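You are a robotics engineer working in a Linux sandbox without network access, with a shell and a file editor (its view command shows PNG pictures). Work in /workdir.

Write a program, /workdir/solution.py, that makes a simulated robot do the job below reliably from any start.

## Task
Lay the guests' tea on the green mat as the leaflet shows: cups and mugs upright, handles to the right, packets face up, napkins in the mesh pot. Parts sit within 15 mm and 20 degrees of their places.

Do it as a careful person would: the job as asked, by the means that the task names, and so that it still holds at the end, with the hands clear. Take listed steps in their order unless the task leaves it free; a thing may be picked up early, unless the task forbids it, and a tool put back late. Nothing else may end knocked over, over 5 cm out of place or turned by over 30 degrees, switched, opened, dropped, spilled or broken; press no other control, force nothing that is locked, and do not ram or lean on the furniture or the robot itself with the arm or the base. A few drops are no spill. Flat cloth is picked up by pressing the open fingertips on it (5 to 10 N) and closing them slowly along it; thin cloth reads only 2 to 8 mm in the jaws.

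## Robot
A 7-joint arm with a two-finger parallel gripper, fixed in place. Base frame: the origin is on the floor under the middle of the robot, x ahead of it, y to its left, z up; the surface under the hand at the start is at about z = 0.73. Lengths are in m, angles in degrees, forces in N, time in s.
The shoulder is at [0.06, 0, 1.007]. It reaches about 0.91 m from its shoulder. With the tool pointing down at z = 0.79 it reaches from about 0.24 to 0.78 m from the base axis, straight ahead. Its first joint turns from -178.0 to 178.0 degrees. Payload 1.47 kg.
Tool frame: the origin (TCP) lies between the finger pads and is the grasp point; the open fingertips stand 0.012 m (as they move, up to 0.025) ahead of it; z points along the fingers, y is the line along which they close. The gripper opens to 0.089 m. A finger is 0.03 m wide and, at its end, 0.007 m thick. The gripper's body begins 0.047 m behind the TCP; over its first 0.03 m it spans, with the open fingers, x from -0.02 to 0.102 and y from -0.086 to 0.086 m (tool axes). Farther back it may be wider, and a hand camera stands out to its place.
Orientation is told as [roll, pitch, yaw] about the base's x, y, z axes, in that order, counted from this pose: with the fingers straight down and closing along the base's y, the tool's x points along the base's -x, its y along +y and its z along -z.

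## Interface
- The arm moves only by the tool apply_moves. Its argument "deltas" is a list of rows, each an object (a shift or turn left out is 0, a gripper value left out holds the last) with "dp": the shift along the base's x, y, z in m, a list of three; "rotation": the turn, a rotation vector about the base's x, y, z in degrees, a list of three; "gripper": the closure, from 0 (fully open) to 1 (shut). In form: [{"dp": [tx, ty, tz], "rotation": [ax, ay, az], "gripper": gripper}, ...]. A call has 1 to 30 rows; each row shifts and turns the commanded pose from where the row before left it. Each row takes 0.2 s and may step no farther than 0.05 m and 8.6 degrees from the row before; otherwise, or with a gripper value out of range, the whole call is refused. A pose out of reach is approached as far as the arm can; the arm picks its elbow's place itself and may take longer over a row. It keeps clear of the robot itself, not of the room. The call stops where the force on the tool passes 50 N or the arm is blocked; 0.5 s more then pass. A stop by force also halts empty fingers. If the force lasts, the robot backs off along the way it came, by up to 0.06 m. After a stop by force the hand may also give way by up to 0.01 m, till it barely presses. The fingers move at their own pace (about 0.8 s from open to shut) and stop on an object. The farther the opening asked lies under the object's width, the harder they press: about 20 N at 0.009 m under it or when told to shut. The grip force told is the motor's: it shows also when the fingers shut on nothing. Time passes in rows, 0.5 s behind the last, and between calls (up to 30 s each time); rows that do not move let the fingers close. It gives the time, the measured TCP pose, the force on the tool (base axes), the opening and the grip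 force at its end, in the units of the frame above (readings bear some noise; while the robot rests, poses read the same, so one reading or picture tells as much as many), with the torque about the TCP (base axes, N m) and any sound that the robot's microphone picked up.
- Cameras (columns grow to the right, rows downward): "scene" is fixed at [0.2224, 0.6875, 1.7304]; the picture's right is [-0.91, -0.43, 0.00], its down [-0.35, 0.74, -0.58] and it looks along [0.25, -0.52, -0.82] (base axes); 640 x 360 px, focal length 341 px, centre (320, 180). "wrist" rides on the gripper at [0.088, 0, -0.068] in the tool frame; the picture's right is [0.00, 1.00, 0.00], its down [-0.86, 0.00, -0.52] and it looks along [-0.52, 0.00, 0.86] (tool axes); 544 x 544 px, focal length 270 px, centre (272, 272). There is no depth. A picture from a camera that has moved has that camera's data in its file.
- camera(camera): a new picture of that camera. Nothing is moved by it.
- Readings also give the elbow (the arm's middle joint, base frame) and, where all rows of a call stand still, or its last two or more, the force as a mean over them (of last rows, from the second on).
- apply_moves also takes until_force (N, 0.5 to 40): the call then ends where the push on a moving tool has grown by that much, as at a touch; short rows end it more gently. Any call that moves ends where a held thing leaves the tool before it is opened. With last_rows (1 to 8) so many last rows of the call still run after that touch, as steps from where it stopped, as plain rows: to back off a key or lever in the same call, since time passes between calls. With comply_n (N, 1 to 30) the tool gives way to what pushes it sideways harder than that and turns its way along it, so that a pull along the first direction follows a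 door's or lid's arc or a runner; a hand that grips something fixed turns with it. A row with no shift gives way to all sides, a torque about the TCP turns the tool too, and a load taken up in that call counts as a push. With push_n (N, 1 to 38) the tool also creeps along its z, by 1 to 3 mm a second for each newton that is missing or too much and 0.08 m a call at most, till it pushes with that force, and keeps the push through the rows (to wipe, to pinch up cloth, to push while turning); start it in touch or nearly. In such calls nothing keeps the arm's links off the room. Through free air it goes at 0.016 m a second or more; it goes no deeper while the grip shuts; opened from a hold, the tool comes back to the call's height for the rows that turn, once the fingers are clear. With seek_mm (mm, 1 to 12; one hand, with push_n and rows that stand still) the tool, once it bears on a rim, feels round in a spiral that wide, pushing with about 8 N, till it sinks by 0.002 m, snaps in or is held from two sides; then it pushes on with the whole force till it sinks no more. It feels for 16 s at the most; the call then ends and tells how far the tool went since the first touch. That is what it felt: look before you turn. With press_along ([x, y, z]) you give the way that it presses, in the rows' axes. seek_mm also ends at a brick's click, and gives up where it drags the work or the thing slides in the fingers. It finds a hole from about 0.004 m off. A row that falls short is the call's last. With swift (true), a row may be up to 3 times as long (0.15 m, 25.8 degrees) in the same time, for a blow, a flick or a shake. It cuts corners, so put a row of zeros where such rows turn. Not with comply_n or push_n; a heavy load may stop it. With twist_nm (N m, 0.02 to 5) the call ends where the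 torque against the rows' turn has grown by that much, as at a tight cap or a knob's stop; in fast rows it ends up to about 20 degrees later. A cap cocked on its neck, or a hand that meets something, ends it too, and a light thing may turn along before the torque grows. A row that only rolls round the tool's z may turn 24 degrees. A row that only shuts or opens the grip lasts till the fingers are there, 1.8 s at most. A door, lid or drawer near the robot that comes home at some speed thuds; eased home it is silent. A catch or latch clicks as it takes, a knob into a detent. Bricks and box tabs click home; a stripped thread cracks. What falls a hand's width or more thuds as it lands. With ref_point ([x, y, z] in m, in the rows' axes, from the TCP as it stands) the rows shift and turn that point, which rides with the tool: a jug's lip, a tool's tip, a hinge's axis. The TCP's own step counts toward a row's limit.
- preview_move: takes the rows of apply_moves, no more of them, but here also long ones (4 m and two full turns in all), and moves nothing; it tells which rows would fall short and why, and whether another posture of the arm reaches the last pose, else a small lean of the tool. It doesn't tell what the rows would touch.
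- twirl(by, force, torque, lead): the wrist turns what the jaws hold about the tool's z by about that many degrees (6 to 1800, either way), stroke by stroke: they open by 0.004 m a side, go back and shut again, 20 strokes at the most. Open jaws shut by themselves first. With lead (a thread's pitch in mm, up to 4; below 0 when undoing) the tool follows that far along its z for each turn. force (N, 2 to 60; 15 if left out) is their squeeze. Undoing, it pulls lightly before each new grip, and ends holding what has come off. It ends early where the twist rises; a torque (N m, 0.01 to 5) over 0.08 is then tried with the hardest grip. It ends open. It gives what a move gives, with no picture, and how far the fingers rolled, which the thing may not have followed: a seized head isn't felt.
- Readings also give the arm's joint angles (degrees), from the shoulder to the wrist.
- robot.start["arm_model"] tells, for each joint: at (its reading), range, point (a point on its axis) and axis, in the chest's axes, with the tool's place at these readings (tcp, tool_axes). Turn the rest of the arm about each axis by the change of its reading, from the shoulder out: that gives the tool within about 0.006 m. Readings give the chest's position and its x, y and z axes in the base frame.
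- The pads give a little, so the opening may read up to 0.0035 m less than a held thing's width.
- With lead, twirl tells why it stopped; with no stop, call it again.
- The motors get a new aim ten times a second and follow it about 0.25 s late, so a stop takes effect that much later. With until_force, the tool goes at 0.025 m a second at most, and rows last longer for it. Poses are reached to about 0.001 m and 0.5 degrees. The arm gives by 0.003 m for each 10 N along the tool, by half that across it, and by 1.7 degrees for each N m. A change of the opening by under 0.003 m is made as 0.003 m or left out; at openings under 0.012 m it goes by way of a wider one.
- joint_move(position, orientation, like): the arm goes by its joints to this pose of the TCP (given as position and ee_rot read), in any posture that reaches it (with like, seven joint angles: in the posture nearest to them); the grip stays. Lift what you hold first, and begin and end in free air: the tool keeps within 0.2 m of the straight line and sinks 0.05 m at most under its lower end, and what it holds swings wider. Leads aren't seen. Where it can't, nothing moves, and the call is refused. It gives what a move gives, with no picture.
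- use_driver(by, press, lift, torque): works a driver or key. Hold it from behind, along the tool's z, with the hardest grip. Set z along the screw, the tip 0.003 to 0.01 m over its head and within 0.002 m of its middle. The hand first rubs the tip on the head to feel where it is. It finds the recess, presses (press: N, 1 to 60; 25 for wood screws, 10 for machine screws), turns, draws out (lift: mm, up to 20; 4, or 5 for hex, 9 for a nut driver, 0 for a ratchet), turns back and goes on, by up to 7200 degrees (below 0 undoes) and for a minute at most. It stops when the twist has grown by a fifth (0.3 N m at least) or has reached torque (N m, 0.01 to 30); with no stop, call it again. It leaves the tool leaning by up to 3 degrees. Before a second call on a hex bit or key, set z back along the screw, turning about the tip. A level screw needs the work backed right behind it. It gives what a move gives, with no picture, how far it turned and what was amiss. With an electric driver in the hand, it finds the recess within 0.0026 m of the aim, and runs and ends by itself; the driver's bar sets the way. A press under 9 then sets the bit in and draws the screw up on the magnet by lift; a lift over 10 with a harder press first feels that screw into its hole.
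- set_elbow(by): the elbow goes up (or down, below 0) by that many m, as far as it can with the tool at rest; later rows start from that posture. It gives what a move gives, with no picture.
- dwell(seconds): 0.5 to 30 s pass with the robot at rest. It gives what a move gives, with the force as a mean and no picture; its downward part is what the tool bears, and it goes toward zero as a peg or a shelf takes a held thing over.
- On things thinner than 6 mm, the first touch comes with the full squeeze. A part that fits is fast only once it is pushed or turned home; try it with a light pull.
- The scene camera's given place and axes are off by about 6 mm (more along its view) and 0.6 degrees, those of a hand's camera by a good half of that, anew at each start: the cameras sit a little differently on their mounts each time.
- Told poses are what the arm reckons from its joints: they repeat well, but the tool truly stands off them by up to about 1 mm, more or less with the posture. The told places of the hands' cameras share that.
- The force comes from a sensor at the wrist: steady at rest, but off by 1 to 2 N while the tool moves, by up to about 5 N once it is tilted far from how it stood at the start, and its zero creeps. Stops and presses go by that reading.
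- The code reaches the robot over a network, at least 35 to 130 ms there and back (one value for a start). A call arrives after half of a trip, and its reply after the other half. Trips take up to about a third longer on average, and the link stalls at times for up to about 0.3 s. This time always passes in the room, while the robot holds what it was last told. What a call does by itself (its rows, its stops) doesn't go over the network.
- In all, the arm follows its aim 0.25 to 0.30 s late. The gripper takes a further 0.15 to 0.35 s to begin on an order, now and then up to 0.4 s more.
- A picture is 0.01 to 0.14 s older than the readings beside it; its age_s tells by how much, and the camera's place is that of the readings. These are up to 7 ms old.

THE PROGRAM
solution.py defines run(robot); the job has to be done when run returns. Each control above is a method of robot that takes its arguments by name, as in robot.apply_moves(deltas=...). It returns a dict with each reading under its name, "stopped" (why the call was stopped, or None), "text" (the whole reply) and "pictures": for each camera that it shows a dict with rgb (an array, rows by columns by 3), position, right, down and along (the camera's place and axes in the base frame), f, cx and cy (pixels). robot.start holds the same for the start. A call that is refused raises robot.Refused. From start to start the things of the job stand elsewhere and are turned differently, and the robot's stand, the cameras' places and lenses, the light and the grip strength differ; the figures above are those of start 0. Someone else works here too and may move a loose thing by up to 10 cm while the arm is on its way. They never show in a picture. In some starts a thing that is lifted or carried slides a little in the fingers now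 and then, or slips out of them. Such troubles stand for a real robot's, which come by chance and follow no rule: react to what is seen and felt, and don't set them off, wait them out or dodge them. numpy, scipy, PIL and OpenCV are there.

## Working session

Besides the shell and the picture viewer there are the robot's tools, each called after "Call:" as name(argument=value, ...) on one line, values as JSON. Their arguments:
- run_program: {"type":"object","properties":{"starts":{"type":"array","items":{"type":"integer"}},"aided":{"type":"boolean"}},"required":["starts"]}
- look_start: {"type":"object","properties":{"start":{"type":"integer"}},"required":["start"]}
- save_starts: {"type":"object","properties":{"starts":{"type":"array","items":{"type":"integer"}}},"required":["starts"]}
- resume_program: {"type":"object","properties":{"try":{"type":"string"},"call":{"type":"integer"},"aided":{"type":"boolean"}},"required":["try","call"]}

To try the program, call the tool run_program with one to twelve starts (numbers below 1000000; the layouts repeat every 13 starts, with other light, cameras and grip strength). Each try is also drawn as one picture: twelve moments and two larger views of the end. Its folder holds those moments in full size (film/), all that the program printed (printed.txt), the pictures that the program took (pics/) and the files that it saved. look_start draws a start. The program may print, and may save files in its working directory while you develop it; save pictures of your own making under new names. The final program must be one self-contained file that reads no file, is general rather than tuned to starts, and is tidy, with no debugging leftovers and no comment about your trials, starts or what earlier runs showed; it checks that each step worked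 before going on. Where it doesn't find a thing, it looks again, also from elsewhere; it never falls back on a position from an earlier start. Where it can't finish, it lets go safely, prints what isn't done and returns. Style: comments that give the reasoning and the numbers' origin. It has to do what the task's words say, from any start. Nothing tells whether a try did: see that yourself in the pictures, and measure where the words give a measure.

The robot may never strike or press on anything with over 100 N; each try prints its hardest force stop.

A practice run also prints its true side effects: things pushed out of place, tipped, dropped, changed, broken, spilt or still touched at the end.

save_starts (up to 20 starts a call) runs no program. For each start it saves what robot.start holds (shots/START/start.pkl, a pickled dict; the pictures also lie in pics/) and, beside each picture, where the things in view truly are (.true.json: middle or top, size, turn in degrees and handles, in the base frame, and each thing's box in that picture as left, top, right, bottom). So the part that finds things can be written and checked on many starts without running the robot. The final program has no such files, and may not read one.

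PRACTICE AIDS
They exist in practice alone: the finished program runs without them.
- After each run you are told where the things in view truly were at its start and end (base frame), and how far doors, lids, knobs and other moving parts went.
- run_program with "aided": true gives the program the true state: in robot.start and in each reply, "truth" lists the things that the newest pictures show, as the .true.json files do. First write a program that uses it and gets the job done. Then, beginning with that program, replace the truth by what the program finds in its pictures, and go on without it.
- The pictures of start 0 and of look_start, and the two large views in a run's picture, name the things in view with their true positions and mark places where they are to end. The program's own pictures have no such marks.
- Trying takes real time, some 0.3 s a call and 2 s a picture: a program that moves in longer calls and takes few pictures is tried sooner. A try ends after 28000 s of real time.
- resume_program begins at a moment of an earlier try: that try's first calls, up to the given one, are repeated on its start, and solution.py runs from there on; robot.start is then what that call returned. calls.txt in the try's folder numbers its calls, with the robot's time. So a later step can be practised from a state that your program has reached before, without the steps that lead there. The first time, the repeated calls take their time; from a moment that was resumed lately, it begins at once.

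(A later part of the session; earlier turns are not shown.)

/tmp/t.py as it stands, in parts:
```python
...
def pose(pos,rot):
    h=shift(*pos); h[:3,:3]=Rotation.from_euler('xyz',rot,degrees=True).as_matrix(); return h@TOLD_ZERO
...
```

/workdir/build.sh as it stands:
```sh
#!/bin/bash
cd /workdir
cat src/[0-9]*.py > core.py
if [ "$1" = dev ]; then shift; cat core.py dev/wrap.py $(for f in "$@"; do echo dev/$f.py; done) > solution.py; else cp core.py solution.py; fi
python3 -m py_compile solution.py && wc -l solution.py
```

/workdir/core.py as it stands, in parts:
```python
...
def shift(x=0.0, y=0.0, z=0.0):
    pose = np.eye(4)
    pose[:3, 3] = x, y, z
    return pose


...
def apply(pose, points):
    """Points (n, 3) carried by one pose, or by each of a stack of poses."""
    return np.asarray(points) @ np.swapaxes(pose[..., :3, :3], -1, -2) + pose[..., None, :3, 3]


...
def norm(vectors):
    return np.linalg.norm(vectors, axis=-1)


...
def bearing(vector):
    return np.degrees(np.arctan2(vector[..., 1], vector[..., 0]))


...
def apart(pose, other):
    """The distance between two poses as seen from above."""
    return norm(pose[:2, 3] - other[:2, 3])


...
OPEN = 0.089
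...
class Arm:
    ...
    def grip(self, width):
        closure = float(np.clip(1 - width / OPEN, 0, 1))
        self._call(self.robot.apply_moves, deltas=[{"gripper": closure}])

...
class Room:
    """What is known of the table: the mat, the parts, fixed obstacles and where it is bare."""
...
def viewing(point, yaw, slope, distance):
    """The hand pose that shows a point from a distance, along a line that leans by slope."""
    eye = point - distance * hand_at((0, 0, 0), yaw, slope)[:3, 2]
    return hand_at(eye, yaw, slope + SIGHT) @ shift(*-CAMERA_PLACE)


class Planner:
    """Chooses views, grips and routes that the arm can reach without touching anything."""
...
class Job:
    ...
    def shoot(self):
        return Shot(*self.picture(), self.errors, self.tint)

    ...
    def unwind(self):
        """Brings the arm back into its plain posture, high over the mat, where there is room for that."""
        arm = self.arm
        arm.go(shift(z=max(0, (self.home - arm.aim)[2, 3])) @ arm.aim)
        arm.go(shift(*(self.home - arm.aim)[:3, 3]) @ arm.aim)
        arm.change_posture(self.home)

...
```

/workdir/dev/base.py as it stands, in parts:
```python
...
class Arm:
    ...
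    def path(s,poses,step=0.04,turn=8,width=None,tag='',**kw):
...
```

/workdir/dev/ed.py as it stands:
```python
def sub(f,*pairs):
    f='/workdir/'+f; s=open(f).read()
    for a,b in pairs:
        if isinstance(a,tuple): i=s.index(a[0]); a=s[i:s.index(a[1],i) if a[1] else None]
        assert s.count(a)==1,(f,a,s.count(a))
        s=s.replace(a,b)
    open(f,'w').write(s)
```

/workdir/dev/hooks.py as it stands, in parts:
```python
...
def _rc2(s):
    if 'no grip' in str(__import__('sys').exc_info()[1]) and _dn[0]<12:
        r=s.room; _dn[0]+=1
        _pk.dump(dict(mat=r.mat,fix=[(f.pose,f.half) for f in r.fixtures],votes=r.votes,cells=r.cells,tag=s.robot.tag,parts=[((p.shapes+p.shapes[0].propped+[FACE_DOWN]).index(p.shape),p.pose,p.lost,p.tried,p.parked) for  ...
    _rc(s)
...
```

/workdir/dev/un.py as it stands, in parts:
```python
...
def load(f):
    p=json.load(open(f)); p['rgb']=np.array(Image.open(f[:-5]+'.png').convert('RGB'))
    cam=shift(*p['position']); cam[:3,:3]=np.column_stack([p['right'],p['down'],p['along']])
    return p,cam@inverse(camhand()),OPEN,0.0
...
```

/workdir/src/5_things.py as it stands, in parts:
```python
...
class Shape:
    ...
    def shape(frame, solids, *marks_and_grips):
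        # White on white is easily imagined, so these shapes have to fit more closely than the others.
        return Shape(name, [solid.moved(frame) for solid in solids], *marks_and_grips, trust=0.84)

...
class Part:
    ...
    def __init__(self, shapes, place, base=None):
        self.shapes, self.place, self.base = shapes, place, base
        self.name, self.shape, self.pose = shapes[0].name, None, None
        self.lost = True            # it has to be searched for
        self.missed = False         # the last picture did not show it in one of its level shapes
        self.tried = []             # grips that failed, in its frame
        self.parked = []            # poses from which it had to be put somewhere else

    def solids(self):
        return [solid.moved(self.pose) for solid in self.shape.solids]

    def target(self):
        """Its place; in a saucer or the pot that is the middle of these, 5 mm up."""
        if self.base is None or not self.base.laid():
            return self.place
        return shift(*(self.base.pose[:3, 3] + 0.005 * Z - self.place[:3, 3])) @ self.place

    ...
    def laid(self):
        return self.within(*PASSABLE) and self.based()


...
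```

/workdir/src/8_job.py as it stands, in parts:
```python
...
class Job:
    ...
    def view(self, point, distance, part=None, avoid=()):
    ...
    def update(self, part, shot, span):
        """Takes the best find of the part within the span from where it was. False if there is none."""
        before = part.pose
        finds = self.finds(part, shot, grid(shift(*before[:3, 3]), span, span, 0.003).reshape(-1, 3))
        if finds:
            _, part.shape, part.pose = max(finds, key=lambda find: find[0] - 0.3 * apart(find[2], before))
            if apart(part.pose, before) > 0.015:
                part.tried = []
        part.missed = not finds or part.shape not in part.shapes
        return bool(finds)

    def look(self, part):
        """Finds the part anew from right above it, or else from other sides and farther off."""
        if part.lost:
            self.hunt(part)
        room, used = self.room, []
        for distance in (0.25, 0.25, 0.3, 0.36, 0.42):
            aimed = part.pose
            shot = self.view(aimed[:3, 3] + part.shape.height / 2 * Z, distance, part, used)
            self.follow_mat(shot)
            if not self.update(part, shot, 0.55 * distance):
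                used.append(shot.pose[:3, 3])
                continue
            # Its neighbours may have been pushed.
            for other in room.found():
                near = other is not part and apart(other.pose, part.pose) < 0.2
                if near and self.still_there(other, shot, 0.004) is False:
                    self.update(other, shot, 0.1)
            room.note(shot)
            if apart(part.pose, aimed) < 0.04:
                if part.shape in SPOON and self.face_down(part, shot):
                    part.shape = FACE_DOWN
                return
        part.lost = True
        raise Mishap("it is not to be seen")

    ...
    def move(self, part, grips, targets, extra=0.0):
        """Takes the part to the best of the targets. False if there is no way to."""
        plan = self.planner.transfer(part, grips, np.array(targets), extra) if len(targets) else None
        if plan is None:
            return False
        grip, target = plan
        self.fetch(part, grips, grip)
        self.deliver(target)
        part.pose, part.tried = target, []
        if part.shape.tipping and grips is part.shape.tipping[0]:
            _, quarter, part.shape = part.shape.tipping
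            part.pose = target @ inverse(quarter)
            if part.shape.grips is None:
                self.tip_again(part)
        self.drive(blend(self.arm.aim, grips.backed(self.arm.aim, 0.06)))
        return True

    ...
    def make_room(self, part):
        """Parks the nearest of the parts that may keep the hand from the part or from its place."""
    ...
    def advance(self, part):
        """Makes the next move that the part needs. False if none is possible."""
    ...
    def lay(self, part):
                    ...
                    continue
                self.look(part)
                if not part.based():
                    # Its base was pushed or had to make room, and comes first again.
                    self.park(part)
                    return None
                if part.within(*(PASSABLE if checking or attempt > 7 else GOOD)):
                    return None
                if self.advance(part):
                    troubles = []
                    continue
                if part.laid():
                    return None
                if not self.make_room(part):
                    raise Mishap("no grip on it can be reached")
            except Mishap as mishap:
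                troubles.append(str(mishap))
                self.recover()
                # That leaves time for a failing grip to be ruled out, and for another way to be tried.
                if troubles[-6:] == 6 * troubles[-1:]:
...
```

```bash
cd /workdir && python3 - <<'E'
import sys; sys.path.insert(0,'dev')
from ed import sub
sub('src/8_job.py',
('''        part.missed = not finds or part.shape not in part.shapes
''','''        part.missed = not finds or part.missed and not part.laid()
'''),
('''            aimed = part.pose
            shot = self.view(aimed[:3, 3] + part.shape.height / 2 * Z, distance, part, used)
''','''            aimed = part.middle()
            shot = self.view(aimed, distance, part, used)
'''),
('''            if apart(part.pose, aimed) < 0.04:
''','''            if norm((part.middle() - aimed)[:2]) < 0.04:
'''),
('''        part.pose, part.tried = target, []
        if part.shape.tipping''','''        part.pose, part.tried, part.missed = target, [], False
        if part.shape.tipping'''))
sub('src/5_things.py',
('''# the last picture did not show it in one of its level shapes''','''# a picture has failed to show it since it was last moved'''),
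('''    def target(self):
''','''    def middle(self):
        return apply(self.pose, self.shape.balls[:, :3]).mean(axis=0) if False else self.solids()[0].pose[:3, 3]

    def target(self):
'''),
('''apply(self.pose, self.shape.balls[:, :3]).mean(axis=0) if False else ''',''))
E
./build.sh dev hooks drop; cat dev/all.sh; sed -n 40,125p dev/mock.py; grep -n "middle" src/*.py | head -20
```

```text
2214 solution.py
#!/bin/bash
cd /workdir; export OMP_NUM_THREADS=1 OPENBLAS_NUM_THREADS=1
J=""; if [ "$1" = -j ]; then J="-j $2"; shift 2; fi
echo ${@:-0 1 2 3 4 5 6 7 8 9 10 11 12} | tr ' ' '\n' | xargs -P2 -I{} sh -c "timeout 400 python3 dev/mock.py $J {} 2>&1 | tail -3" | sed 's/; looking again//g' | cut -c1-330
            r.fixtures,r.votes,ps=pickle.load(open(c,'rb')); r._measure()
            for p,(i,q) in zip(r.parts,ps): p.shape,p.pose,p.lost=p.shapes[i],q,False
        else:
            s.real=True; s.map_room(S); s.real=False
            pickle.dump((r.fixtures,r.votes,[(p.shapes.index(p.shape),p.pose) for p in r.parts]),open(c,'wb'))
        s.log=[]; s.pics=0
        if s.rng is not None:
            for p in r.parts:
                if s.rng.random()<.5: s.jump(p)
    def jump(s,p):
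        r=s.room
        for _ in range(50):
            a=s.rng.uniform(0,360); d=s.rng.uniform(.04,.1); q=shift(*(d*turn(Z,a)[:3,0]))@p.pose@turn(Z,s.rng.uniform(-25,25))
            pts=apply(q,p.shape.balls[:,:3])
            if min(x.distance(pts).min() for x in r.solids(p))>.01 and r.lookup(r.top.astype(float),pts).min()>.9 and norm(q[:2,3])<.8 and (p.name in('cup','mug') or r.lookup(r.free,pts).min()>0): s.wipe(p); p.pose=q; return
    def wipe(s,p): pass
    def touch(s,goal,force):
        if not s.held and force<=2.5: goal=shift(z=.005 if force==2 else .008)@goal; Job.touch(s,goal,force); return True
        return Job.touch(s,goal,force)
    def draw(s,p):
        a=uv(s,p.pose); r=Job.draw(s,p)
        if r: s.log.append('DRAW %s %s -> %s %s'%(p.name,a,uv(s,p.pose),s.arm.joints.round())); core.print('draw')
        return r
    real=False
    def recover(s): core.print('mishap',str(sys.exc_info()[1])); Job.recover(s)
    def shoot(s): s.pics+=1
    def finds(s,part,shot,points):
        if s.real: return Job.finds(s,part,shot,points)
        return [(1,part.shape,part.pose)]
    def shows(s,*a): return True
    def face_down(s,*a): return False
    def seize(s,part,grips,hand):
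        s.robot.obj=grips.width; Job.seize(s,part,grips,hand); s.robot.obj=0; s.wipe(part)
        q=s.arm.joints
        s.log.append('%s%d %s lean%.0f'%(part.name[:6],(part.shapes+[part.shape]).index(part.shape),uv(s,part.pose),np.degrees(np.arccos(-hand[2,2])))+(' q%s'%q.round().astype(int).tolist() if V else ''))
    def drive(s,path):
        if s.held:
            P=s.held[0]; B=apply(np.array(path)@inverse(s.held[2]),P.shape.balls[:,:3])[...,2].min(axis=1)-s.room.table
            s.carry=' h %.0f/%.0f/%.0f n%d'%(1e3*B[:8].max(),1e3*B.mean(),1e3*B.max(),len(B)); s.H+=B.tolist(); s.H0.append(B[:8].max())
            s.tracks.append((P.name,(np.array(path)@inverse(s.held[2]))[:,:3,3],B))
        Job.drive(s,path)
    H=[];H0=[];tracks=[]
    def deliver(s,t):
        Job.deliver(s,t); s.log[-1]+=' -> '+uv(s,t)+s.carry+(' q%s'%s.arm.joints.round().astype(int).tolist() if V else '')
_note=Room.note; Room.note=lambda s,shot: shot is None or _note(s,shot)
def one(d,seed=None):
    msgs=[]; core.print=lambda *a:msgs.append(' '.join(a))
    f=Fake(start(d)); j=Mock(f); j.d=d; j.rng=None if seed is None else np.random.default_rng(seed*100+int(d[-2:])); t=time.time()
    try: msgs+=j.work()
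    except Mishap as e: msgs.append('FATAL %s'%e)
    from collections import Counter
    print('L%d seed %s grips %d pics %d rows %d calls %d min6 %.0f max3 %.0f h0 %.0f h %.0f/%.0f t %.0f'%(int(d[-2:])%13,seed,len(j.log),j.pics,f.rows,f.calls,f.min6,f.max3,1e3*np.mean(j.H0),1e3*np.mean(j.H),1e3*np.percentile(j.H,90),time.time()-t),dict(Counter(msgs)),[p.name+uv(j,p.pose) for p in j.room.parts if not p.within(*PASSABLE)],flush=True)
    if V: print('\n'.join('   '+l for l in j.log))
    im=np.zeros((500,800,3),np.uint8); im[:]=(40,40,40); r=j.room
    def px(p): q=apply(inverse(r.mat),np.atleast_2d(p)); return np.column_stack([480-q[:,1]*700,330-q[:,0]*700]).astype(np.int32)
    for c in px(r.cells[r.top]): cv2.circle(im,tuple(c.tolist()),1,(40,60,90),-1)
    for c in px(r.cells[r.top&(r.free==0)]): cv2.circle(im,tuple(c.tolist()),1,(110,110,110),-1)
    for so in r.solids():
        if so.reach<.5: cv2.polylines(im,[cv2.convexHull(px(skin(so)[:,:3]))],True,(255,255,255),1)
    for n,T,B in j.tracks:
        q=px(T)
        for a,b,h in zip(q,q[1:],B[1:]): cv2.line(im,tuple(a.tolist()),tuple(b.tolist()),(0,255,0) if h<.04 else (0,255,255) if h<.07 else (0,128,255) if h<.1 else (0,0,255),1)
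    cv2.imwrite('/tmp/track%d.png'%(int(d[-2:])%13),im)
    return j
if __name__=='__main__':
    a=[x for x in sys.argv[1:] if x!='-v']; seed=None
    if a and a[0]=='-j': seed=int(a[1]); a=a[2:]
    for d in SURVEYS:
        if not a or str(int(d[-2:])%13) in a: one(d,seed)
src/1_geometry.py:145:            middle = -(ray[..., :2] @ start[:2]) / square
src/1_geometry.py:146:            spread = middle ** 2 - (start[:2] @ start[:2] - self.half[0] ** 2) / square
src/1_geometry.py:148:            enter, leave = np.maximum(enter, middle - spread), np.minimum(leave, middle + spread)
src/5_things.py:31:    """A thing as it rests one way up, in a frame on the surface under its middle.
src/5_things.py:76:    middle = x, 0, z + 0.015 * abs(np.sin(np.radians(tilt)))
src/5_things.py:77:    return hand_at(middle, yaw, tilt) @ shift(z=-finger_reach(width))
src/5_things.py:81:    """Grips across a long thing; those near its middle and upright are the safest.
src/5_things.py:83:    Leaning fingertips bite a thin thing with their lower corner, which is that far from their middle.
src/5_things.py:149:    middle = np.tile(0.004 * Z, (8, 1))
src/5_things.py:156:              [patch(middle[:1], BRASS), contrast([middle], [circle(0.011, 0.004, 8)], 0.25 * YELLOW)],
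src/5_things.py:272:        # With the TCP 13 mm short of the middle, the rim and the handle clear the gripper's body.
src/5_things.py:409:    def middle(self):
src/5_things.py:413:        """Its place; in a saucer or the pot that is the middle of these, 5 mm up."""
src/6_room.py:122:        middles = centres.mean(axis=1)
src/6_room.py:123:        spans = (norm(centres - middles[:, None]) + radii).max(axis=1)
src/6_room.py:126:            near = solid.distance(middles) - spans < gaps
src/7_planning.py:5:SIGHT = 16                          # at this tilt the clear middle of its picture looks straight down
src/8_job.py:182:            aimed = part.middle()
src/8_job.py:194:            if norm((part.middle() - aimed)[:2]) < 0.04:
```

```bash
cd /workdir && ./build.sh dev hooks res && cp core.py /tmp/core_mock.py && (nohup dev/all.sh > /tmp/all.txt 2>&1 &) ; grep "pic 92 \|pic 150 " runs/050_start172/log.txt; grep "pic 79 " runs/050_start176/log.txt; grep "pic 97 " runs/050_start181/log.txt; grep "pic 102 " runs/050_start183/log.txt; sed -n 1,3p runs/050_start172/calls.txt; cat dev/res.py
```

```text
2217 solution.py
  #887 pic 92 look napkins
  #1187 pic 150 look napkins
  #768 pic 79 look spoon
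  #831 pic 97 look cup
  #949 pic 102 look spoon
1 1.0 s apply_moves
2 3.0 s set_elbow
3 7.9 s joint_move

_run2=run
def run(robot):
    if 'scene' not in robot.start.get('pictures',{}):
        robot.start.setdefault('pictures',{})['scene']=robot.camera(camera='scene')['pictures']['scene']
    if 'arm_model' not in robot.start:
        _print('no arm model',list(robot.start))
    _run2(robot)
_su=Job.set_up
def _su2(s):
    shot=_su(s); c=shot.sample(grid(s.room.mat,0.14,0.19,0.005)).reshape(-1,3); c=c[np.isfinite(c[:,0])]
    c=c[c[:,1]<np.percentile(c[:,1],45)]; d=np.median(c,axis=0)-MAT_COLOUR+(0.03,0.01,0); say('TINT',s.tint,d)
    s.tint=s.tint+d; shot.colours-=d.astype(np.float32); return shot
Job.set_up=_su2
```

Call:
resume_program(try="050_start172", call=887, aided=true)

```text
start 172: the program ran to its end; ended at 1807 s after 15 calls; force stops 0; side effects: none; picture: runs/051_start172/film.png
truly, at the start (base frame, m): banded saucer middle [0.345, -0.268, 0.74], turned -121.0 degrees; banded cup middle [0.32, 0.4, 0.762], turned -169.0 degrees; banded mug middle [0.427, 0.408, 0.77], turned -169.0 degrees; brass spoon middle [0.666, 0.346, 0.733], turned -115.0 degrees; banded saucer middle [0.314, -0.433, 0.74], turned 41.0 degrees; banded cup middle [0.327, 0.308, 0.762], turned -178.0 degrees; banded mug middle [0.434, 0.317, 0.77], turned -178.0 degrees; brass spoon middle [0.499, 0.116, 0.737], turned -126.0 degrees; orange snack packet middle [0.506, -0.366, 0.741], turned -88.0 degrees; purple snack packet middle [0.483, -0.451, 0.741], turned -84.0 degrees; blue snack packet middle [0.499, -0.289, 0.741], turned -89.0 degrees; small mesh pot middle [0.573, 0.278, 0.774], turned -176.0 degrees; napkin bundle middle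 [0.662, -0.337, 0.739], turned -26.0 degrees; green tea mat middle [0.427, -0.015, 0.732], turned -90.0 degrees; tea setting leaflet middle [0.702, 0.003, 0.863], turned -90.0 degrees
truly, at the end (base frame, m): banded saucer middle [0.351, 0.126, 0.744], turned -136.0 degrees; banded cup middle [0.35, 0.115, 0.766], turned -93.0 degrees; banded mug middle [0.511, 0.139, 0.77], turned -92.0 degrees; brass spoon middle [0.349, 0.053, 0.737], turned 0.0 degrees; banded saucer middle [0.352, -0.122, 0.744], turned 41.0 degrees; banded cup middle [0.351, -0.135, 0.766], turned -92.0 degrees; banded mug middle [0.512, -0.181, 0.77], turned -91.0 degrees; brass spoon middle [0.352, -0.193, 0.737], turned 1.0 degrees; orange snack packet middle [0.509, 0.059, 0.745], turned -90.0 degrees; purple snack packet middle [0.51, -0.014, 0.745], turned -90.0 degrees; blue snack packet middle [0.51, -0.09, 0.745], turned -89.0 degrees; small mesh pot middle [0.382, -0.016, 0.778], turned -176.0 degrees; napkin bundle middle [0.39, -0.072, 0.773], turned -60.0 degrees
Not done: the setting was given up, since the mat was not found
```

```bash
cd /workdir && cat > dev/mkres.py <<'E'
"""mkres.py RUN pic : writes dev/res2.py with that try's calibration"""
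import sys,glob,pickle
d=sorted(glob.glob('/workdir/runs/*'+sys.argv[1]))[-1]; p=pickle.load(open('%s/p%03d.pkl'%(d,int(sys.argv[2])),'rb'))
m,e,t=p['cal']
open('/workdir/dev/res2.py','w').write('''
def _su3(s):
    mat=np.array(%r); s.errors=np.array(%r); s.tint=np.array(%r)
    s.room, s.home = Room(mat), viewing(mat[:3, 3], bearing(mat[:, 0]), 0, 0.4)
    s.planner = Planner(s.arm, s.room); s.arm.grip(OPEN); s.unwind()
    return s.shoot()
Job.set_up=_su3
_mr=Job.map_room
def _mr2(s,shots):
    r=_mr(s,shots); P=s.room.parts
    for a,b in zip(P,P[1:]):
        if a.name==b.name:
            f=lambda x,y:(x.pose is not None and apart(x.pose,y.place)<.02)
            if f(a,b) or f(b,a): a.shape,a.pose,a.lost,b.shape,b.pose,b.lost=b.shape,b.pose,b.lost,a.shape,a.pose,a.lost
    for p in P:
        if p.lost and LOSTAT:
            p.shape,p.pose,p.lost=p.shapes[0],s.room.mat@shift(*LOSTAT),False
    return r
Job.map_room=_mr2
LOSTAT=%s
'''%(m.tolist(),e.tolist(),t.tolist(),sys.argv[3] if len(sys.argv)>3 else None))
E
python3 dev/mkres.py 050_start172 92; cat build.sh; ./build.sh dev hooks res2; cat /tmp/all.txt
```

```text
#!/bin/bash
cd /workdir
cat src/[0-9]*.py > core.py
if [ "$1" = dev ]; then shift; cat core.py dev/wrap.py $(for f in "$@"; do echo dev/$f.py; done) > solution.py; else cp core.py solution.py; fi
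python3 -m py_compile solution.py && wc -l solution.py
2223 solution.py
L0 seed None grips 26 pics 59 rows 2970 calls 527 min6 20 max3 56 h0 45 h 46/67 t 84 {} []
L1 seed None grips 27 pics 61 rows 3116 calls 560 min6 18 max3 59 h0 49 h 49/67 t 88 {'draw': 1} []
L2 seed None grips 25 pics 57 rows 3046 calls 532 min6 11 max3 66 h0 49 h 49/67 t 77 {} []
L3 seed None grips 24 pics 55 rows 2891 calls 501 min6 19 max3 57 h0 48 h 49/67 t 76 {} []
L4 seed None grips 26 pics 60 rows 2913 calls 520 min6 23 max3 59 h0 43 h 46/67 t 79 {} []
L5 seed None grips 26 pics 59 rows 3005 calls 545 min6 20 max3 60 h0 45 h 46/67 t 81 {} []
L7 seed None grips 26 pics 58 rows 3065 calls 536 min6 23 max3 63 h0 48 h 49/67 t 87 {'draw': 2} []
L6 seed None grips 27 pics 62 rows 3007 calls 504 min6 20 max3 48 h0 48 h 48/67 t 100 {'draw': 2} []
L8 seed None grips 24 pics 54 rows 2698 calls 462 min6 24 max3 56 h0 48 h 49/67 t 67 {'draw': 1} []
L9 seed None grips 26 pics 59 rows 3001 calls 520 min6 20 max3 51 h0 48 h 48/67 t 84 {'draw': 1} []
L10 seed None grips 25 pics 57 rows 3063 calls 539 min6 20 max3 61 h0 48 h 49/67 t 75 {} []
L11 seed None grips 23 pics 52 rows 2817 calls 499 min6 15 max3 52 h0 49 h 50/67 t 65 {} []
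L12 seed None grips 24 pics 55 rows 2934 calls 525 min6 23 max3 48 h0 47 h 48/67 t 66 {} []
```

Call:
resume_program(try="050_start172", call=887, aided=true)

```text
start 172: the program ran to its end; ended at 2252 s after 219 calls; force stops 0; side effects: none; picture: runs/052_start172/film.png
truly, at the start (base frame, m): banded saucer middle [0.345, -0.268, 0.74], turned -121.0 degrees; banded cup middle [0.32, 0.4, 0.762], turned -169.0 degrees; banded mug middle [0.427, 0.408, 0.77], turned -169.0 degrees; brass spoon middle [0.666, 0.346, 0.733], turned -115.0 degrees; banded saucer middle [0.314, -0.433, 0.74], turned 41.0 degrees; banded cup middle [0.327, 0.308, 0.762], turned -178.0 degrees; banded mug middle [0.434, 0.317, 0.77], turned -178.0 degrees; brass spoon middle [0.499, 0.116, 0.737], turned -126.0 degrees; orange snack packet middle [0.506, -0.366, 0.741], turned -88.0 degrees; purple snack packet middle [0.483, -0.451, 0.741], turned -84.0 degrees; blue snack packet middle [0.499, -0.289, 0.741], turned -89.0 degrees; small mesh pot middle [0.573, 0.278, 0.774], turned -176.0 degrees; napkin bundle middle [0.662, -0.337, 0.739], turned -26.0 degrees; green tea mat middle [0.427, -0.015, 0.732], turned -90.0 degrees; tea setting leaflet middle [0.702, 0.003, 0.863], turned -90.0 degrees
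truly, at the end (base frame, m): banded saucer middle [0.351, 0.126, 0.744], turned -136.0 degrees; banded cup middle [0.35, 0.115, 0.766], turned -93.0 degrees; banded mug middle [0.511, 0.139, 0.77], turned -92.0 degrees; brass spoon middle [0.349, 0.053, 0.737], turned 0.0 degrees; banded saucer middle [0.351, -0.122, 0.744], turned 7.0 degrees; banded cup middle [0.349, -0.132, 0.766], turned -93.0 degrees; banded mug middle [0.512, -0.181, 0.77], turned -91.0 degrees; brass spoon middle [0.352, -0.196, 0.737], turned 1.0 degrees; orange snack packet middle [0.509, 0.059, 0.745], turned -90.0 degrees; purple snack packet middle [0.51, -0.014, 0.745], turned -90.0 degrees; blue snack packet middle [0.51, -0.09, 0.745], turned -89.0 degrees; small mesh pot middle [0.382, -0.015, 0.778], turned -176.0 degrees; napkin bundle middle [0.381, -0.016, 0.796], turned -90.0 degrees; green tea mat middle [0.427, -0.015, 0.732], turned -90.0 degrees; tea setting leaflet middle [0.702, 0.003, 0.863], turned -90.0 degrees; cup tray middle [0.381, 0.359, 0.738], turned -85.0 degrees
mishap fetch saucer | there is no free way
mishap fetch saucer | there is no free way
mishap fetch saucer | there is no free way
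mishap fetch saucer | there is no free way
mishap fetch saucer | there is no free way
mishap fetch saucer | there is no free way
```

```bash
cd /workdir && grep -v "  #" runs/052_start172/log.txt | grep -v "finds\|FACE\|FOUND" | cut -c1-130 | head -70; grep -B14 -m1 "no free way" runs/052_start172/log.txt | cut -c1-170
```

```text
POSTURE [-21. -49.  -8. 153.  36.  70. -88.]
FIX ['(0.255 0.017 0.130 -0)', '(0.274 0.017 0.000 -0)', '(0.349 0.017 0.128 180)', '(0.534 -0.066 0.000 -7)']
NOT THERE purple packet
NOT THERE cup
NOT THERE napkins
LOOK orange packet 0 (0.082 0.075 0.000 -1) ERR [-0.5  0.9] dyaw -1 tilt 0 foot 0.734
NOT THERE mug
NOT THERE cup
LOOK purple packet 0 (0.082 0.001 0.000 -1) ERR [-1.3 -0.2] dyaw -0 tilt 0 foot 0.734
NOT THERE saucer
NOT THERE cup
LOOK blue packet 0 (0.082 -0.075 0.000 1) ERR [-1.6 -0.6] dyaw 0 tilt 0 foot 0.734
NOT THERE cup
NOT THERE napkins
LOOK mug 0 (0.084 -0.153 0.000 -90) ERR [-1.6 -0.6] dyaw 1 tilt 0 foot 0.734
NOT THERE cup
LOOK mug 0 (0.084 0.166 0.000 -90) ERR [-1.3 -1.5] dyaw 2 tilt 0 foot 0.734
NOT THERE mug
NOT THERE cup
LOOK saucer 0 (-0.075 0.142 0.000 -0) ERR [-0.1  0. ] dyaw 0 tilt 0 foot 0.734
NOT THERE purple packet
NOT THERE cup
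LOOK saucer 0 (-0.076 -0.108 0.000 -0) ERR [-1.3 -1.2] dyaw 0 tilt 0 foot 0.734
NOT THERE purple packet
NOT THERE napkins
LOOK cup 0 (-0.076 -0.108 0.005 -92) ERR [-0.3 -0.1] dyaw -0 tilt 0 foot 0.738
LOOK cup 0 (-0.077 0.142 0.005 -91) ERR [-1.2 -0.2] dyaw 2 tilt 0 foot 0.738
NOT THERE blue packet
NOT THERE mug
NOT THERE pot
LOOK spoon 0 (-0.074 -0.178 0.000 1) ERR [ 1.2 -0.5] dyaw 0 tilt 0 foot 0.734
NOT THERE cup
NOT THERE napkins
LOOK spoon 0 (-0.078 0.068 0.000 0) ERR [-0.9 -0.7] dyaw 0 tilt 0 foot 0.734
NOT THERE orange packet
LOOK napkins 2 (-0.030 -0.068 0.000 9) ERR [  6.5 -11.2] dyaw -21 tilt 77 foot 0.734
FETCH napkins [0.032 0.    0.054] yaw -0 lean 30
DELIVER (-0.017 -0.293 -0.004 -0)
NOT THERE saucer
NOT THERE cup
NOT THERE spoon
LOOK napkins 2 (-0.026 -0.295 -0.004 180) ERR [-1.1 -2.4] dyaw 0 tilt 90 foot 0.730
NOT THERE blue packet
NOT THERE mug
NOT THERE cup
LOOK saucer 0 (-0.072 -0.144 0.000 -0) ERR [-0.3 -1. ] dyaw 0 tilt 0 foot 0.734
DRAW saucer False
DRAW saucer False
NOT THERE blue packet
NOT THERE mug
LOOK cup 0 (-0.073 -0.143 0.000 -97) ERR [-1.1 -0.4] dyaw -0 tilt 0 foot 0.738
FETCH cup [0.    0.    0.044] yaw 0 lean 0
DELIVER (-0.065 -0.389 -0.004 -90)
NOT THERE mug
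NOT THERE napkins
LOOK saucer 0 (-0.072 -0.144 0.000 -0) ERR [-0.5 -0.5] dyaw 0 tilt 0 foot 0.734
FETCH saucer [-0.061 -0.016  0.03 ] yaw -75 lean 45
PRINT mishap fetch saucer | there is no free way
NOT THERE napkins
LOOK saucer 0 (-0.073 -0.144 0.000 -0) ERR [-0.8 -0.2] dyaw 0 tilt 0 foot 0.734
FETCH saucer [-0.061 -0.016  0.03 ] yaw -75 lean 45
PRINT mishap fetch saucer | there is no free way
NOT THERE napkins
LOOK saucer 0 (-0.073 -0.144 0.000 -0) ERR [-0.8 -0.2] dyaw 0 tilt 0 foot 0.734
FETCH saucer [-0.061 -0.016  0.03 ] yaw -75 lean 45
PRINT mishap fetch saucer | there is no free way
NOT THERE napkins
LOOK saucer 0 (-0.073 -0.144 0.000 -0) ERR [-0.8 -0.2] dyaw 0 tilt 0 foot 0.734
FETCH saucer [-0.063  0.     0.03 ] yaw -90 lean 45
PRINT mishap fetch saucer | there is no free way
  #99 apply n4 t2012 p[0.3624, -0.4048, 0.8306] F[-0.4, -0.5, 0.9] w0.0660/0 q[-63, 17, 10, 119, -4, 44, 40]  
  #100 apply n1 g t2014 p[0.3623, -0.4048, 0.8303] F[-0.4, -0.4, 1.0] w0.0888/0 q[-62, 17, 10, 119, -4, 44, 40]  
  #101 apply n11 t2017 p[0.3801, -0.223, 0.869] F[-0.3, -0.4, 1.3] w0.0888/0 q[-48, -8, 17, 143, -11, 44, 66]  
  #102 set_e n0 t2018 p[0.3801, -0.223, 0.8691] F[-0.4, -0.6, 1.3] w0.0888/0 q[-48, -8, 17, 143, -10, 44, 66]  
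  #103 apply n10 t2020 p[0.3548, -0.0938, 0.9043] F[-0.5, -0.6, 1.0] w0.0888/0 q[-36, -33, 28, 157, -1, 50, 78]  
  #104 set_e n0 t2021 p[0.3548, -0.094, 0.9042] F[-0.6, -0.7, 1.2] w0.0888/0 q[-28, -31, 20, 157, -7, 50, 84]  
  #105 pic 23 look saucer
  finds [(1.0, 0, '(-0.072 -0.144 0.000 -0)')]
NOT THERE mug
  finds [(1.0, 0, '(0.085 -0.152 0.000 -93)')]
NOT THERE napkins
LOOK saucer 0 (-0.072 -0.144 0.000 -0) ERR [-0.5 -0.5] dyaw 0 tilt 0 foot 0.734
FETCH saucer [-0.061 -0.016  0.03 ] yaw -75 lean 45
  #106 apply n1 g t2025 p[0.3548, -0.094, 0.9042] F[-0.6, -0.6, 1.1] w0.0164/0 q[-28, -31, 20, 157, -7, 50, 83]  
PRINT mishap fetch saucer | there is no free way
```

```bash
cd /workdir && sed -i "s/if 'no grip' in str(__import__('sys').exc_info()\[1\]) and _dn/if any(k in str(__import__('sys').exc_info()[1]) for k in ('no grip','no free')) and _dn/" dev/hooks.py && cat dev/why.py; grep -c "no free way" runs/0[345]*/log.txt | grep -v ":0"; python3 dev/mkres.py 050_start176 79; ./build.sh dev hooks res2
```

```text
import sys; sys.path.insert(0,'/workdir/dev')
from mock import *
def prep(L,upto):
    d=[d for d in SURVEYS if int(d[-2:])%13==L][0]; j=Mock(Fake(start(d))); j.d=d; j.rng=None; j.survey()
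    for p in j.room.parts[:upto]: j.wipe(p); p.shape=p.shapes[0]; p.pose=p.target()
    return j
def why(j,p,g=None,pose=None):
    g=g or p.shape.grips; H=(p.pose if pose is None else pose)@g.hands; K=j.arm.kinematics; r=j.room
    q,hit=K.solve(H); q2,hit2=K.solve(g.backed(H,HOVER))
    f=carried(H,np.vstack([finger_balls(g.opening),knuckle_balls(g.opening)])); b=np.hstack([carried(H,BODY_BALLS),K.wrist_balls(q)])
    c=j.planner.strain(H,g.opening,p,g); gf=r.gap(f,p); gb=r.gap(b,p); fl=r.headroom(b)[0]
    print(p.name,uv(j,p.pose),'base',p.pose[:2,3].round(3),'reach',hit.sum(),'hover',(hit&hit2).sum(),'finite',np.isfinite(c).sum(),'of',len(H))
    for i in np.flatnonzero(hit)[np.argsort(c[hit],kind='stable')][:int(os.environ.get('N',6))]:
        print('  ',g.hands[i][:3,3].round(3),'yaw %.0f dir %s'%(yaw_of(g.hands[i]),H[i][:3,2].round(2)),q[i].round().astype(int),hit2[i],'f %.3f b %.3f fl %.3f c %.2f'%(gf[i],gb[i],fl[i],c[i]))
if __name__=='__main__':
    for a in sys.argv[1:]:
        L,i=map(int,a.split(':')); j=prep(L,i); print('L',L,end=' '); why(j,j.room.parts[i])
runs/052_start172/log.txt:6
2223 solution.py
```

Call:
resume_program(try="050_start176", call=768, aided=true)

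```text
start 176: the program ran to its end; ended at 2286 s after 459 calls; force stops 0; side effects: none; picture: runs/053_start176/film.png
truly, at the start (base frame, m): banded saucer middle [0.348, -0.269, 0.74], turned 65.0 degrees; banded cup middle [0.328, 0.454, 0.762], turned -174.0 degrees; banded mug middle [0.435, 0.454, 0.77], turned -174.0 degrees; brass spoon middle [0.551, 0.362, 0.744], turned -83.0 degrees; banded saucer middle [0.384, -0.421, 0.74], turned 73.0 degrees; banded cup middle [0.328, 0.362, 0.762], turned 177.0 degrees; banded mug middle [0.435, 0.362, 0.77], turned 177.0 degrees; brass spoon middle [0.597, 0.518, 0.733], turned -39.0 degrees; orange snack packet middle [0.492, -0.308, 0.741], turned -88.0 degrees; purple snack packet middle [0.611, -0.413, 0.741], turned -90.0 degrees; blue snack packet middle [0.51, -0.223, 0.741], turned -88.0 degrees; small mesh pot middle [0.716, 0.319, 0.774], turned -17.0 degrees; napkin bundle middle [0.723, -0.279, 0.739], turned -28.0 degrees; green tea mat middle [0.427, 0.035, 0.732], turned -90.0 degrees; tea setting leaflet middle [0.727, 0.026, 0.863], turned -92.0 degrees
truly, at the end (base frame, m): banded saucer middle [0.352, 0.174, 0.744], turned 110.0 degrees; banded cup middle [0.352, 0.164, 0.766], turned -92.0 degrees; banded mug middle [0.512, 0.187, 0.77], turned -90.0 degrees; brass spoon middle [0.346, -0.144, 0.737], turned 0.0 degrees; banded saucer middle [0.352, -0.07, 0.744], turned 104.0 degrees; banded cup middle [0.353, -0.08, 0.766], turned -93.0 degrees; banded mug middle [0.512, -0.132, 0.77], turned -90.0 degrees; brass spoon middle [0.35, 0.102, 0.737], turned 0.0 degrees; orange snack packet middle [0.51, 0.109, 0.745], turned -90.0 degrees; purple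 snack packet middle [0.509, 0.035, 0.745], turned -90.0 degrees; blue snack packet middle [0.509, -0.041, 0.745], turned -90.0 degrees; small mesh pot middle [0.87, 0.471, 0.766], turned 20.0 degrees; napkin bundle middle [0.723, -0.279, 0.739], turned -28.0 degrees; green tea mat middle [0.427, 0.035, 0.732], turned -90.0 degrees; tea setting leaflet middle [0.727, 0.026, 0.863], turned -92.0 degrees
truly, parts that move: yellow mailer right inner wall turns from 90 (shut) to 0 (open) degrees: 0 at the start, 0 to 0 on the way, 0 at the end; yellow mailer right lid wing turns from 90 (shut) to 0 (open) degrees: 0 at the start, 0 to 0 on the way, 0 at the end; yellow mailer right wall top turns from 90 (shut) to 0 (open) degrees: 0 at the start, 0 to 0 on the way, 0 at the end
mishap fetch spoon | the jaws did not close on it
mishap fetch spoon | the jaws did not close on it
mishap fetch spoon | the jaws did not close on it
mishap fetch spoon | the jaws did not close on it
mishap fetch spoon | the jaws did not close on it
mishap fetch spoon | the jaws did not close on it
mishap fetch pot | the arm stopped (stopped in row 9: the held thing left the t
mishap look pot | it is not to be seen
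mishap final | it is nowhere to be seen
mishap look pot | no grip on it can be reached
mishap look pot | no grip on it can be reached
mishap look pot | no grip on it can be reached
mishap look pot | no grip on it can be reached
mishap look pot | no grip on it can be reached
mishap look pot | no grip on it can be reached
mishap look pot | no grip on it can be reached
mishap look pot | no grip on it can be reached
mishap look pot | no grip on it can be reached
mishap look pot | no grip on it can be reached
mishap look pot | no grip on it can be reached
mishap look pot | no grip on it can be reached
mishap look pot | no grip on it can be reached
mishap look pot | no grip on it can be reached
mishap look pot | no grip on it can be reached
mishap look pot | no grip on it can be reached
mishap look pot | no grip on it can be reached
mishap look pot | no grip on it can be reached
Not done: the pot: no grip on it can be reached
Not done: the napkins: the pot for it is not in place
```

```bash
cd /workdir && grep -v "  #" runs/053_start176/log.txt | grep -v "finds\|FACE\|FOUND\|NOT THERE" | cut -c1-130 | sed -n 8,75p; n=$(grep -n "FETCH pot" runs/053_start176/log.txt | head -1 | cut -d: -f1); sed -n "$n,$((n+22))p" runs/053_start176/log.txt | cut -c1-170
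```

```text
LOOK saucer 0 (-0.075 0.140 0.000 -0) ERR [0.3 0.4] dyaw 0 tilt 0 foot 0.734
LOOK saucer 0 (-0.075 -0.104 0.000 -0) ERR [ 0.6 -0.1] dyaw 0 tilt 0 foot 0.734
LOOK cup 0 (-0.074 -0.105 0.005 -91) ERR [ 0.1 -1.4] dyaw 2 tilt 0 foot 0.738
LOOK cup 0 (-0.075 0.141 0.005 -89) ERR [-0.3 -0.3] dyaw 3 tilt 0 foot 0.738
LOOK spoon 0 (0.003 0.221 -0.004 -65) ERR [0.3 0. ] dyaw -0 tilt 4 foot 0.730
FETCH spoon [-0.035 -0.     0.028] yaw 180 lean 15
PRINT mishap fetch spoon | the jaws did not close on it
LOOK spoon 0 (0.003 0.221 -0.004 -65) ERR [0.6 0.1] dyaw -0 tilt 4 foot 0.730
FETCH spoon [-0.035 -0.     0.028] yaw 180 lean 15
PRINT mishap fetch spoon | the jaws did not close on it
LOOK spoon 0 (0.003 0.220 -0.004 -66) ERR [ 0.7 -0.7] dyaw -1 tilt 4 foot 0.730
FETCH spoon [-0.045  0.     0.028] yaw -0 lean 15
PRINT mishap fetch spoon | the jaws did not close on it
LOOK spoon 0 (0.004 0.220 -0.004 -64) ERR [ 1.8 -0.7] dyaw 1 tilt 4 foot 0.730
FETCH spoon [-0.035 -0.     0.028] yaw 180 lean 15
PRINT mishap fetch spoon | the jaws did not close on it
LOOK spoon 0 (0.004 0.219 -0.004 -66) ERR [ 1.1 -1.6] dyaw -1 tilt 4 foot 0.730
FETCH spoon [-0.045  0.     0.028] yaw -0 lean 15
PRINT mishap fetch spoon | the jaws did not close on it
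LOOK spoon 0 (0.003 0.220 -0.004 -65) ERR [ 0.7 -0.9] dyaw -0 tilt 4 foot 0.730
FETCH spoon [-0.045 -0.     0.028] yaw 180 lean 15
PRINT mishap fetch spoon | the jaws did not close on it
LOOK cup 0 (-0.075 0.141 0.005 -92) ERR [-0.2 -0.1] dyaw 0 tilt 0 foot 0.738
LOOK spoon 0 (0.174 0.482 -0.004 -39) ERR [ 2.6 -1.3] dyaw 0 tilt 0 foot 0.730
DRAW spoon True
LOOK spoon 0 (0.136 0.491 -0.004 -39) ERR [ 1.5 -1.2] dyaw 0 tilt 0 foot 0.730
DRAW spoon True
LOOK spoon 0 (0.156 0.460 -0.004 -38) ERR [ 2.1 -0.6] dyaw 2 tilt 0 foot 0.730
FETCH spoon [-0.008  0.     0.025] yaw 0 lean 0
DELIVER (0.151 -0.293 -0.004 -45)
LOOK spoon 0 (0.151 -0.293 -0.004 -44) ERR [ 1.1 -1.2] dyaw 1 tilt 0 foot 0.730
FETCH spoon [-0.045  0.     0.028] yaw -0 lean 15
DELIVER (-0.076 0.068 0.000 -0)
LOOK spoon 0 (-0.075 0.068 0.000 1) ERR [ 1.8 -0.3] dyaw 1 tilt 0 foot 0.734
LOOK pot 0 (0.289 0.284 -0.004 -0) ERR [-0.7  0.9] dyaw 0 tilt 0 foot 0.730
FETCH pot [0.    0.    0.073] yaw 135 lean 15
DELIVER (-0.045 0.000 0.000 -30)
PRINT mishap fetch pot | the arm stopped (stopped in row 9: the held thing left the t
PRINT mishap look pot | it is not to be seen
PRINT mishap final | it is nowhere to be seen
LOOK pot 1 (0.443 0.435 -0.004 110) ERR [-1.6 -0.4] dyaw 90 tilt 90 foot 0.718
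DRAW pot False
PRINT mishap look pot | no grip on it can be reached
LOOK pot 1 (0.443 0.434 -0.004 111) ERR [-1.2 -0.7] dyaw 91 tilt 90 foot 0.718
DRAW pot False
PRINT mishap look pot | no grip on it can be reached
LOOK pot 1 (0.443 0.435 -0.004 110) ERR [-1.4 -0.3] dyaw 90 tilt 90 foot 0.718
DRAW pot False
PRINT mishap look pot | no grip on it can be reached
LOOK pot 1 (0.443 0.435 -0.004 110) ERR [-1.4 -0.3] dyaw 90 tilt 90 foot 0.718
DRAW pot False
PRINT mishap look pot | no grip on it can be reached
LOOK pot 1 (0.444 0.435 -0.004 111) ERR [-0.3 -0.1] dyaw 91 tilt 90 foot 0.718
DRAW pot False
PRINT mishap look pot | no grip on it can be reached
LOOK pot 1 (0.443 0.434 -0.004 108) ERR [-1.5 -0.5] dyaw 88 tilt 90 foot 0.718
DRAW pot False
PRINT mishap look pot | no grip on it can be reached
LOOK spoon 0 (0.004 0.218 -0.004 -66) ERR [ 1.2 -2.1] dyaw -1 tilt 4 foot 0.730
FETCH spoon [-0.035 -0.     0.028] yaw 180 lean 15
DELIVER (-0.076 -0.178 0.000 -0)
LOOK spoon 0 (-0.080 -0.178 0.000 1) ERR [ 1.6 -0.3] dyaw 1 tilt 0 foot 0.734
LOOK pot 1 (0.442 0.434 -0.004 110) ERR [-2.5 -0.8] dyaw 91 tilt 90 foot 0.718
DRAW pot False
PRINT mishap look pot | no grip on it can be reached
LOOK pot 1 (0.442 0.434 -0.004 110) ERR [-2.5 -0.8] dyaw 90 tilt 90 foot 0.718
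DRAW pot False
PRINT mishap look pot | no grip on it can be reached
FETCH pot [0.    0.    0.073] yaw 135 lean 15
  #261 apply n1 g t1910 p[0.6649, 0.3611, 0.9348] F[1.3, 0.1, -0.6] w0.0887/0 q[29, 51, 14, 49, -27, 79, 83]  
  #262 apply n11 t1913 p[0.6747, 0.3531, 0.9263] F[1.3, 0.3, -0.4] w0.0887/0 q[27, 54, 17, 46, -30, 80, 53]  
  #263 set_e n0 t1914 p[0.6747, 0.353, 0.9262] F[1.2, 0.1, -0.6] w0.0887/0 q[28, 54, 17, 46, -30, 80, 53]  
  #264 apply n11 t1917 p[0.6849, 0.3441, 0.9173] F[1.3, 0.2, -0.8] w0.0887/0 q[26, 56, 20, 43, -32, 80, 21]  
  #265 set_e n0 t1918 p[0.6839, 0.3449, 0.9167] F[1.0, 0.3, -0.5] w0.0887/0 q[32, 55, 4, 45, -18, 78, 17]  
  #266 apply n10 t1921 p[0.6932, 0.3376, 0.9088] F[0.8, 0.6, -0.6] w0.0887/0 q[30, 56, 7, 44, -21, 77, -12]  
  #267 apply n10 t1923 p[0.7011, 0.3306, 0.8994] F[1.3, 0.2, -0.2] w0.0887/0 q[28, 59, 11, 41, -24, 78, -42]  
  #268 apply n10 t1926 p[0.7082, 0.3247, 0.8901] F[1.2, 0.1, -0.4] w0.0887/0 q[26, 61, 14, 39, -27, 79, -71]  
  #269 apply n10 t1929 p[0.7146, 0.32, 0.8829] F[1.1, 0.1, -1.0] w0.0887/0 q[25, 63, 16, 37, -30, 79, -98]  
  #270 set_e n0 t1930 p[0.7149, 0.3196, 0.8829] F[1.3, -0.1, -0.8] w0.0887/0 q[25, 63, 16, 37, -30, 79, -98]  
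  #271 pic 34 fetch pot
  #272 apply n4 u t1933 p[0.7145, 0.3193, 0.8151] F[1.2, -0.1, -0.7] w0.0887/0 q[24, 64, 16, 46, -31, 70, -94]  
  #273 apply n7 u t1935 p[0.715, 0.3197, 0.8032] F[1.4, 0.2, -0.5] w0.0887/0 q[24, 65, 16, 46, -31, 68, -94]  
  #274 apply n1 g t1936 p[0.715, 0.3197, 0.8033] F[1.1, 0.0, -0.2] w0.0707/28 q[24, 65, 16, 46, -31, 68, -94]  
DELIVER (-0.045 0.000 0.000 -30)
  #275 apply n9 t1939 p[0.6139, 0.2709, 0.8628] F[1.1, 0.4, -0.9] w0.0561/0 q[17, 34, 18, 90, -29, 59, -81] stopped in row 9: the held thing left the tool; the commanded 
PRINT mishap fetch pot | the arm stopped (stopped in row 9: the held thing left the t
  #276 apply n1 g t1941 p[0.6139, 0.2709, 0.8628] F[1.1, 0.2, -0.6] w0.0849/0 q[17, 34, 18, 90, -29, 59, -81]  
  #277 apply n4 u t1944 p[0.6133, 0.2714, 0.9235] F[1.0, 0.1, -0.9] w0.0849/0 q[17, 30, 19, 86, -27, 66, -84]  
  #278 apply n10 t1947 p[0.6343, 0.2084, 0.9346] F[0.8, 0.3, -0.6] w0.0849/0 q[-3, 32, 24, 83, 4, 68, -93]  
  #279 set_e n0 t1948 p[0.6342, 0.2085, 0.9345] F[1.4, 0.7, -0.8] w0.0849/0 q[-3, 32, 24, 83, 4, 68, -92]  
  #280 pic 35 look pot
```

```bash
cd /workdir && python3 - <<'E'
import sys; sys.path.insert(0,'dev')
from ed import sub
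sub('src/8_job.py',
('''                if self.advance(part):
                    troubles = []
                    continue
''','''                # If grips keep failing, its neighbours may leave only poor ones.
                if len(part.tried) == 4 and self.make_room(part) or self.advance(part):
                    troubles, part.tried = [], []
                    continue
'''))
E
python3 dev/mkres.py 050_start172 92; ./build.sh dev hooks res2
```

```text
2224 solution.py
```

Call:
resume_program(try="050_start172", call=887, aided=true)

```text
start 172: the program ran to its end; ended at 2247 s after 214 calls; force stops 0; side effects: none; picture: runs/054_start172/film.png
truly, at the start (base frame, m): banded saucer middle [0.345, -0.268, 0.74], turned -121.0 degrees; banded cup middle [0.32, 0.4, 0.762], turned -169.0 degrees; banded mug middle [0.427, 0.408, 0.77], turned -169.0 degrees; brass spoon middle [0.666, 0.346, 0.733], turned -115.0 degrees; banded saucer middle [0.314, -0.433, 0.74], turned 41.0 degrees; banded cup middle [0.327, 0.308, 0.762], turned -178.0 degrees; banded mug middle [0.434, 0.317, 0.77], turned -178.0 degrees; brass spoon middle [0.499, 0.116, 0.737], turned -126.0 degrees; orange snack packet middle [0.506, -0.366, 0.741], turned -88.0 degrees; purple snack packet middle [0.483, -0.451, 0.741], turned -84.0 degrees; blue snack packet middle [0.499, -0.289, 0.741], turned -89.0 degrees; small mesh pot middle [0.573, 0.278, 0.774], turned -176.0 degrees; napkin bundle middle [0.662, -0.337, 0.739], turned -26.0 degrees; green tea mat middle [0.427, -0.015, 0.732], turned -90.0 degrees; tea setting leaflet middle [0.702, 0.003, 0.863], turned -90.0 degrees
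truly, at the end (base frame, m): banded saucer middle [0.351, 0.126, 0.744], turned -136.0 degrees; banded cup middle [0.35, 0.115, 0.766], turned -93.0 degrees; banded mug middle [0.511, 0.139, 0.77], turned -92.0 degrees; brass spoon middle [0.349, 0.053, 0.737], turned 0.0 degrees; banded saucer middle [0.353, -0.121, 0.744], turned 23.0 degrees; banded cup middle [0.353, -0.132, 0.766], turned -92.0 degrees; banded mug middle [0.512, -0.181, 0.77], turned -91.0 degrees; brass spoon middle [0.352, -0.199, 0.737], turned 4.0 degrees; orange snack packet middle [0.509, 0.059, 0.745], turned -90.0 degrees; purple snack packet middle [0.51, -0.014, 0.745], turned -90.0 degrees; blue snack packet middle [0.51, -0.09, 0.745], turned -89.0 degrees; small mesh pot middle [0.382, -0.015, 0.778], turned -177.0 degrees; napkin bundle middle [0.38, -0.016, 0.796], turned -90.0 degrees; green tea mat middle [0.427, -0.015, 0.732], turned -90.0 degrees; tea setting leaflet middle [0.702, 0.003, 0.863], turned -90.0 degrees; cup tray middle [0.381, 0.359, 0.738], turned -85.0 degrees
```

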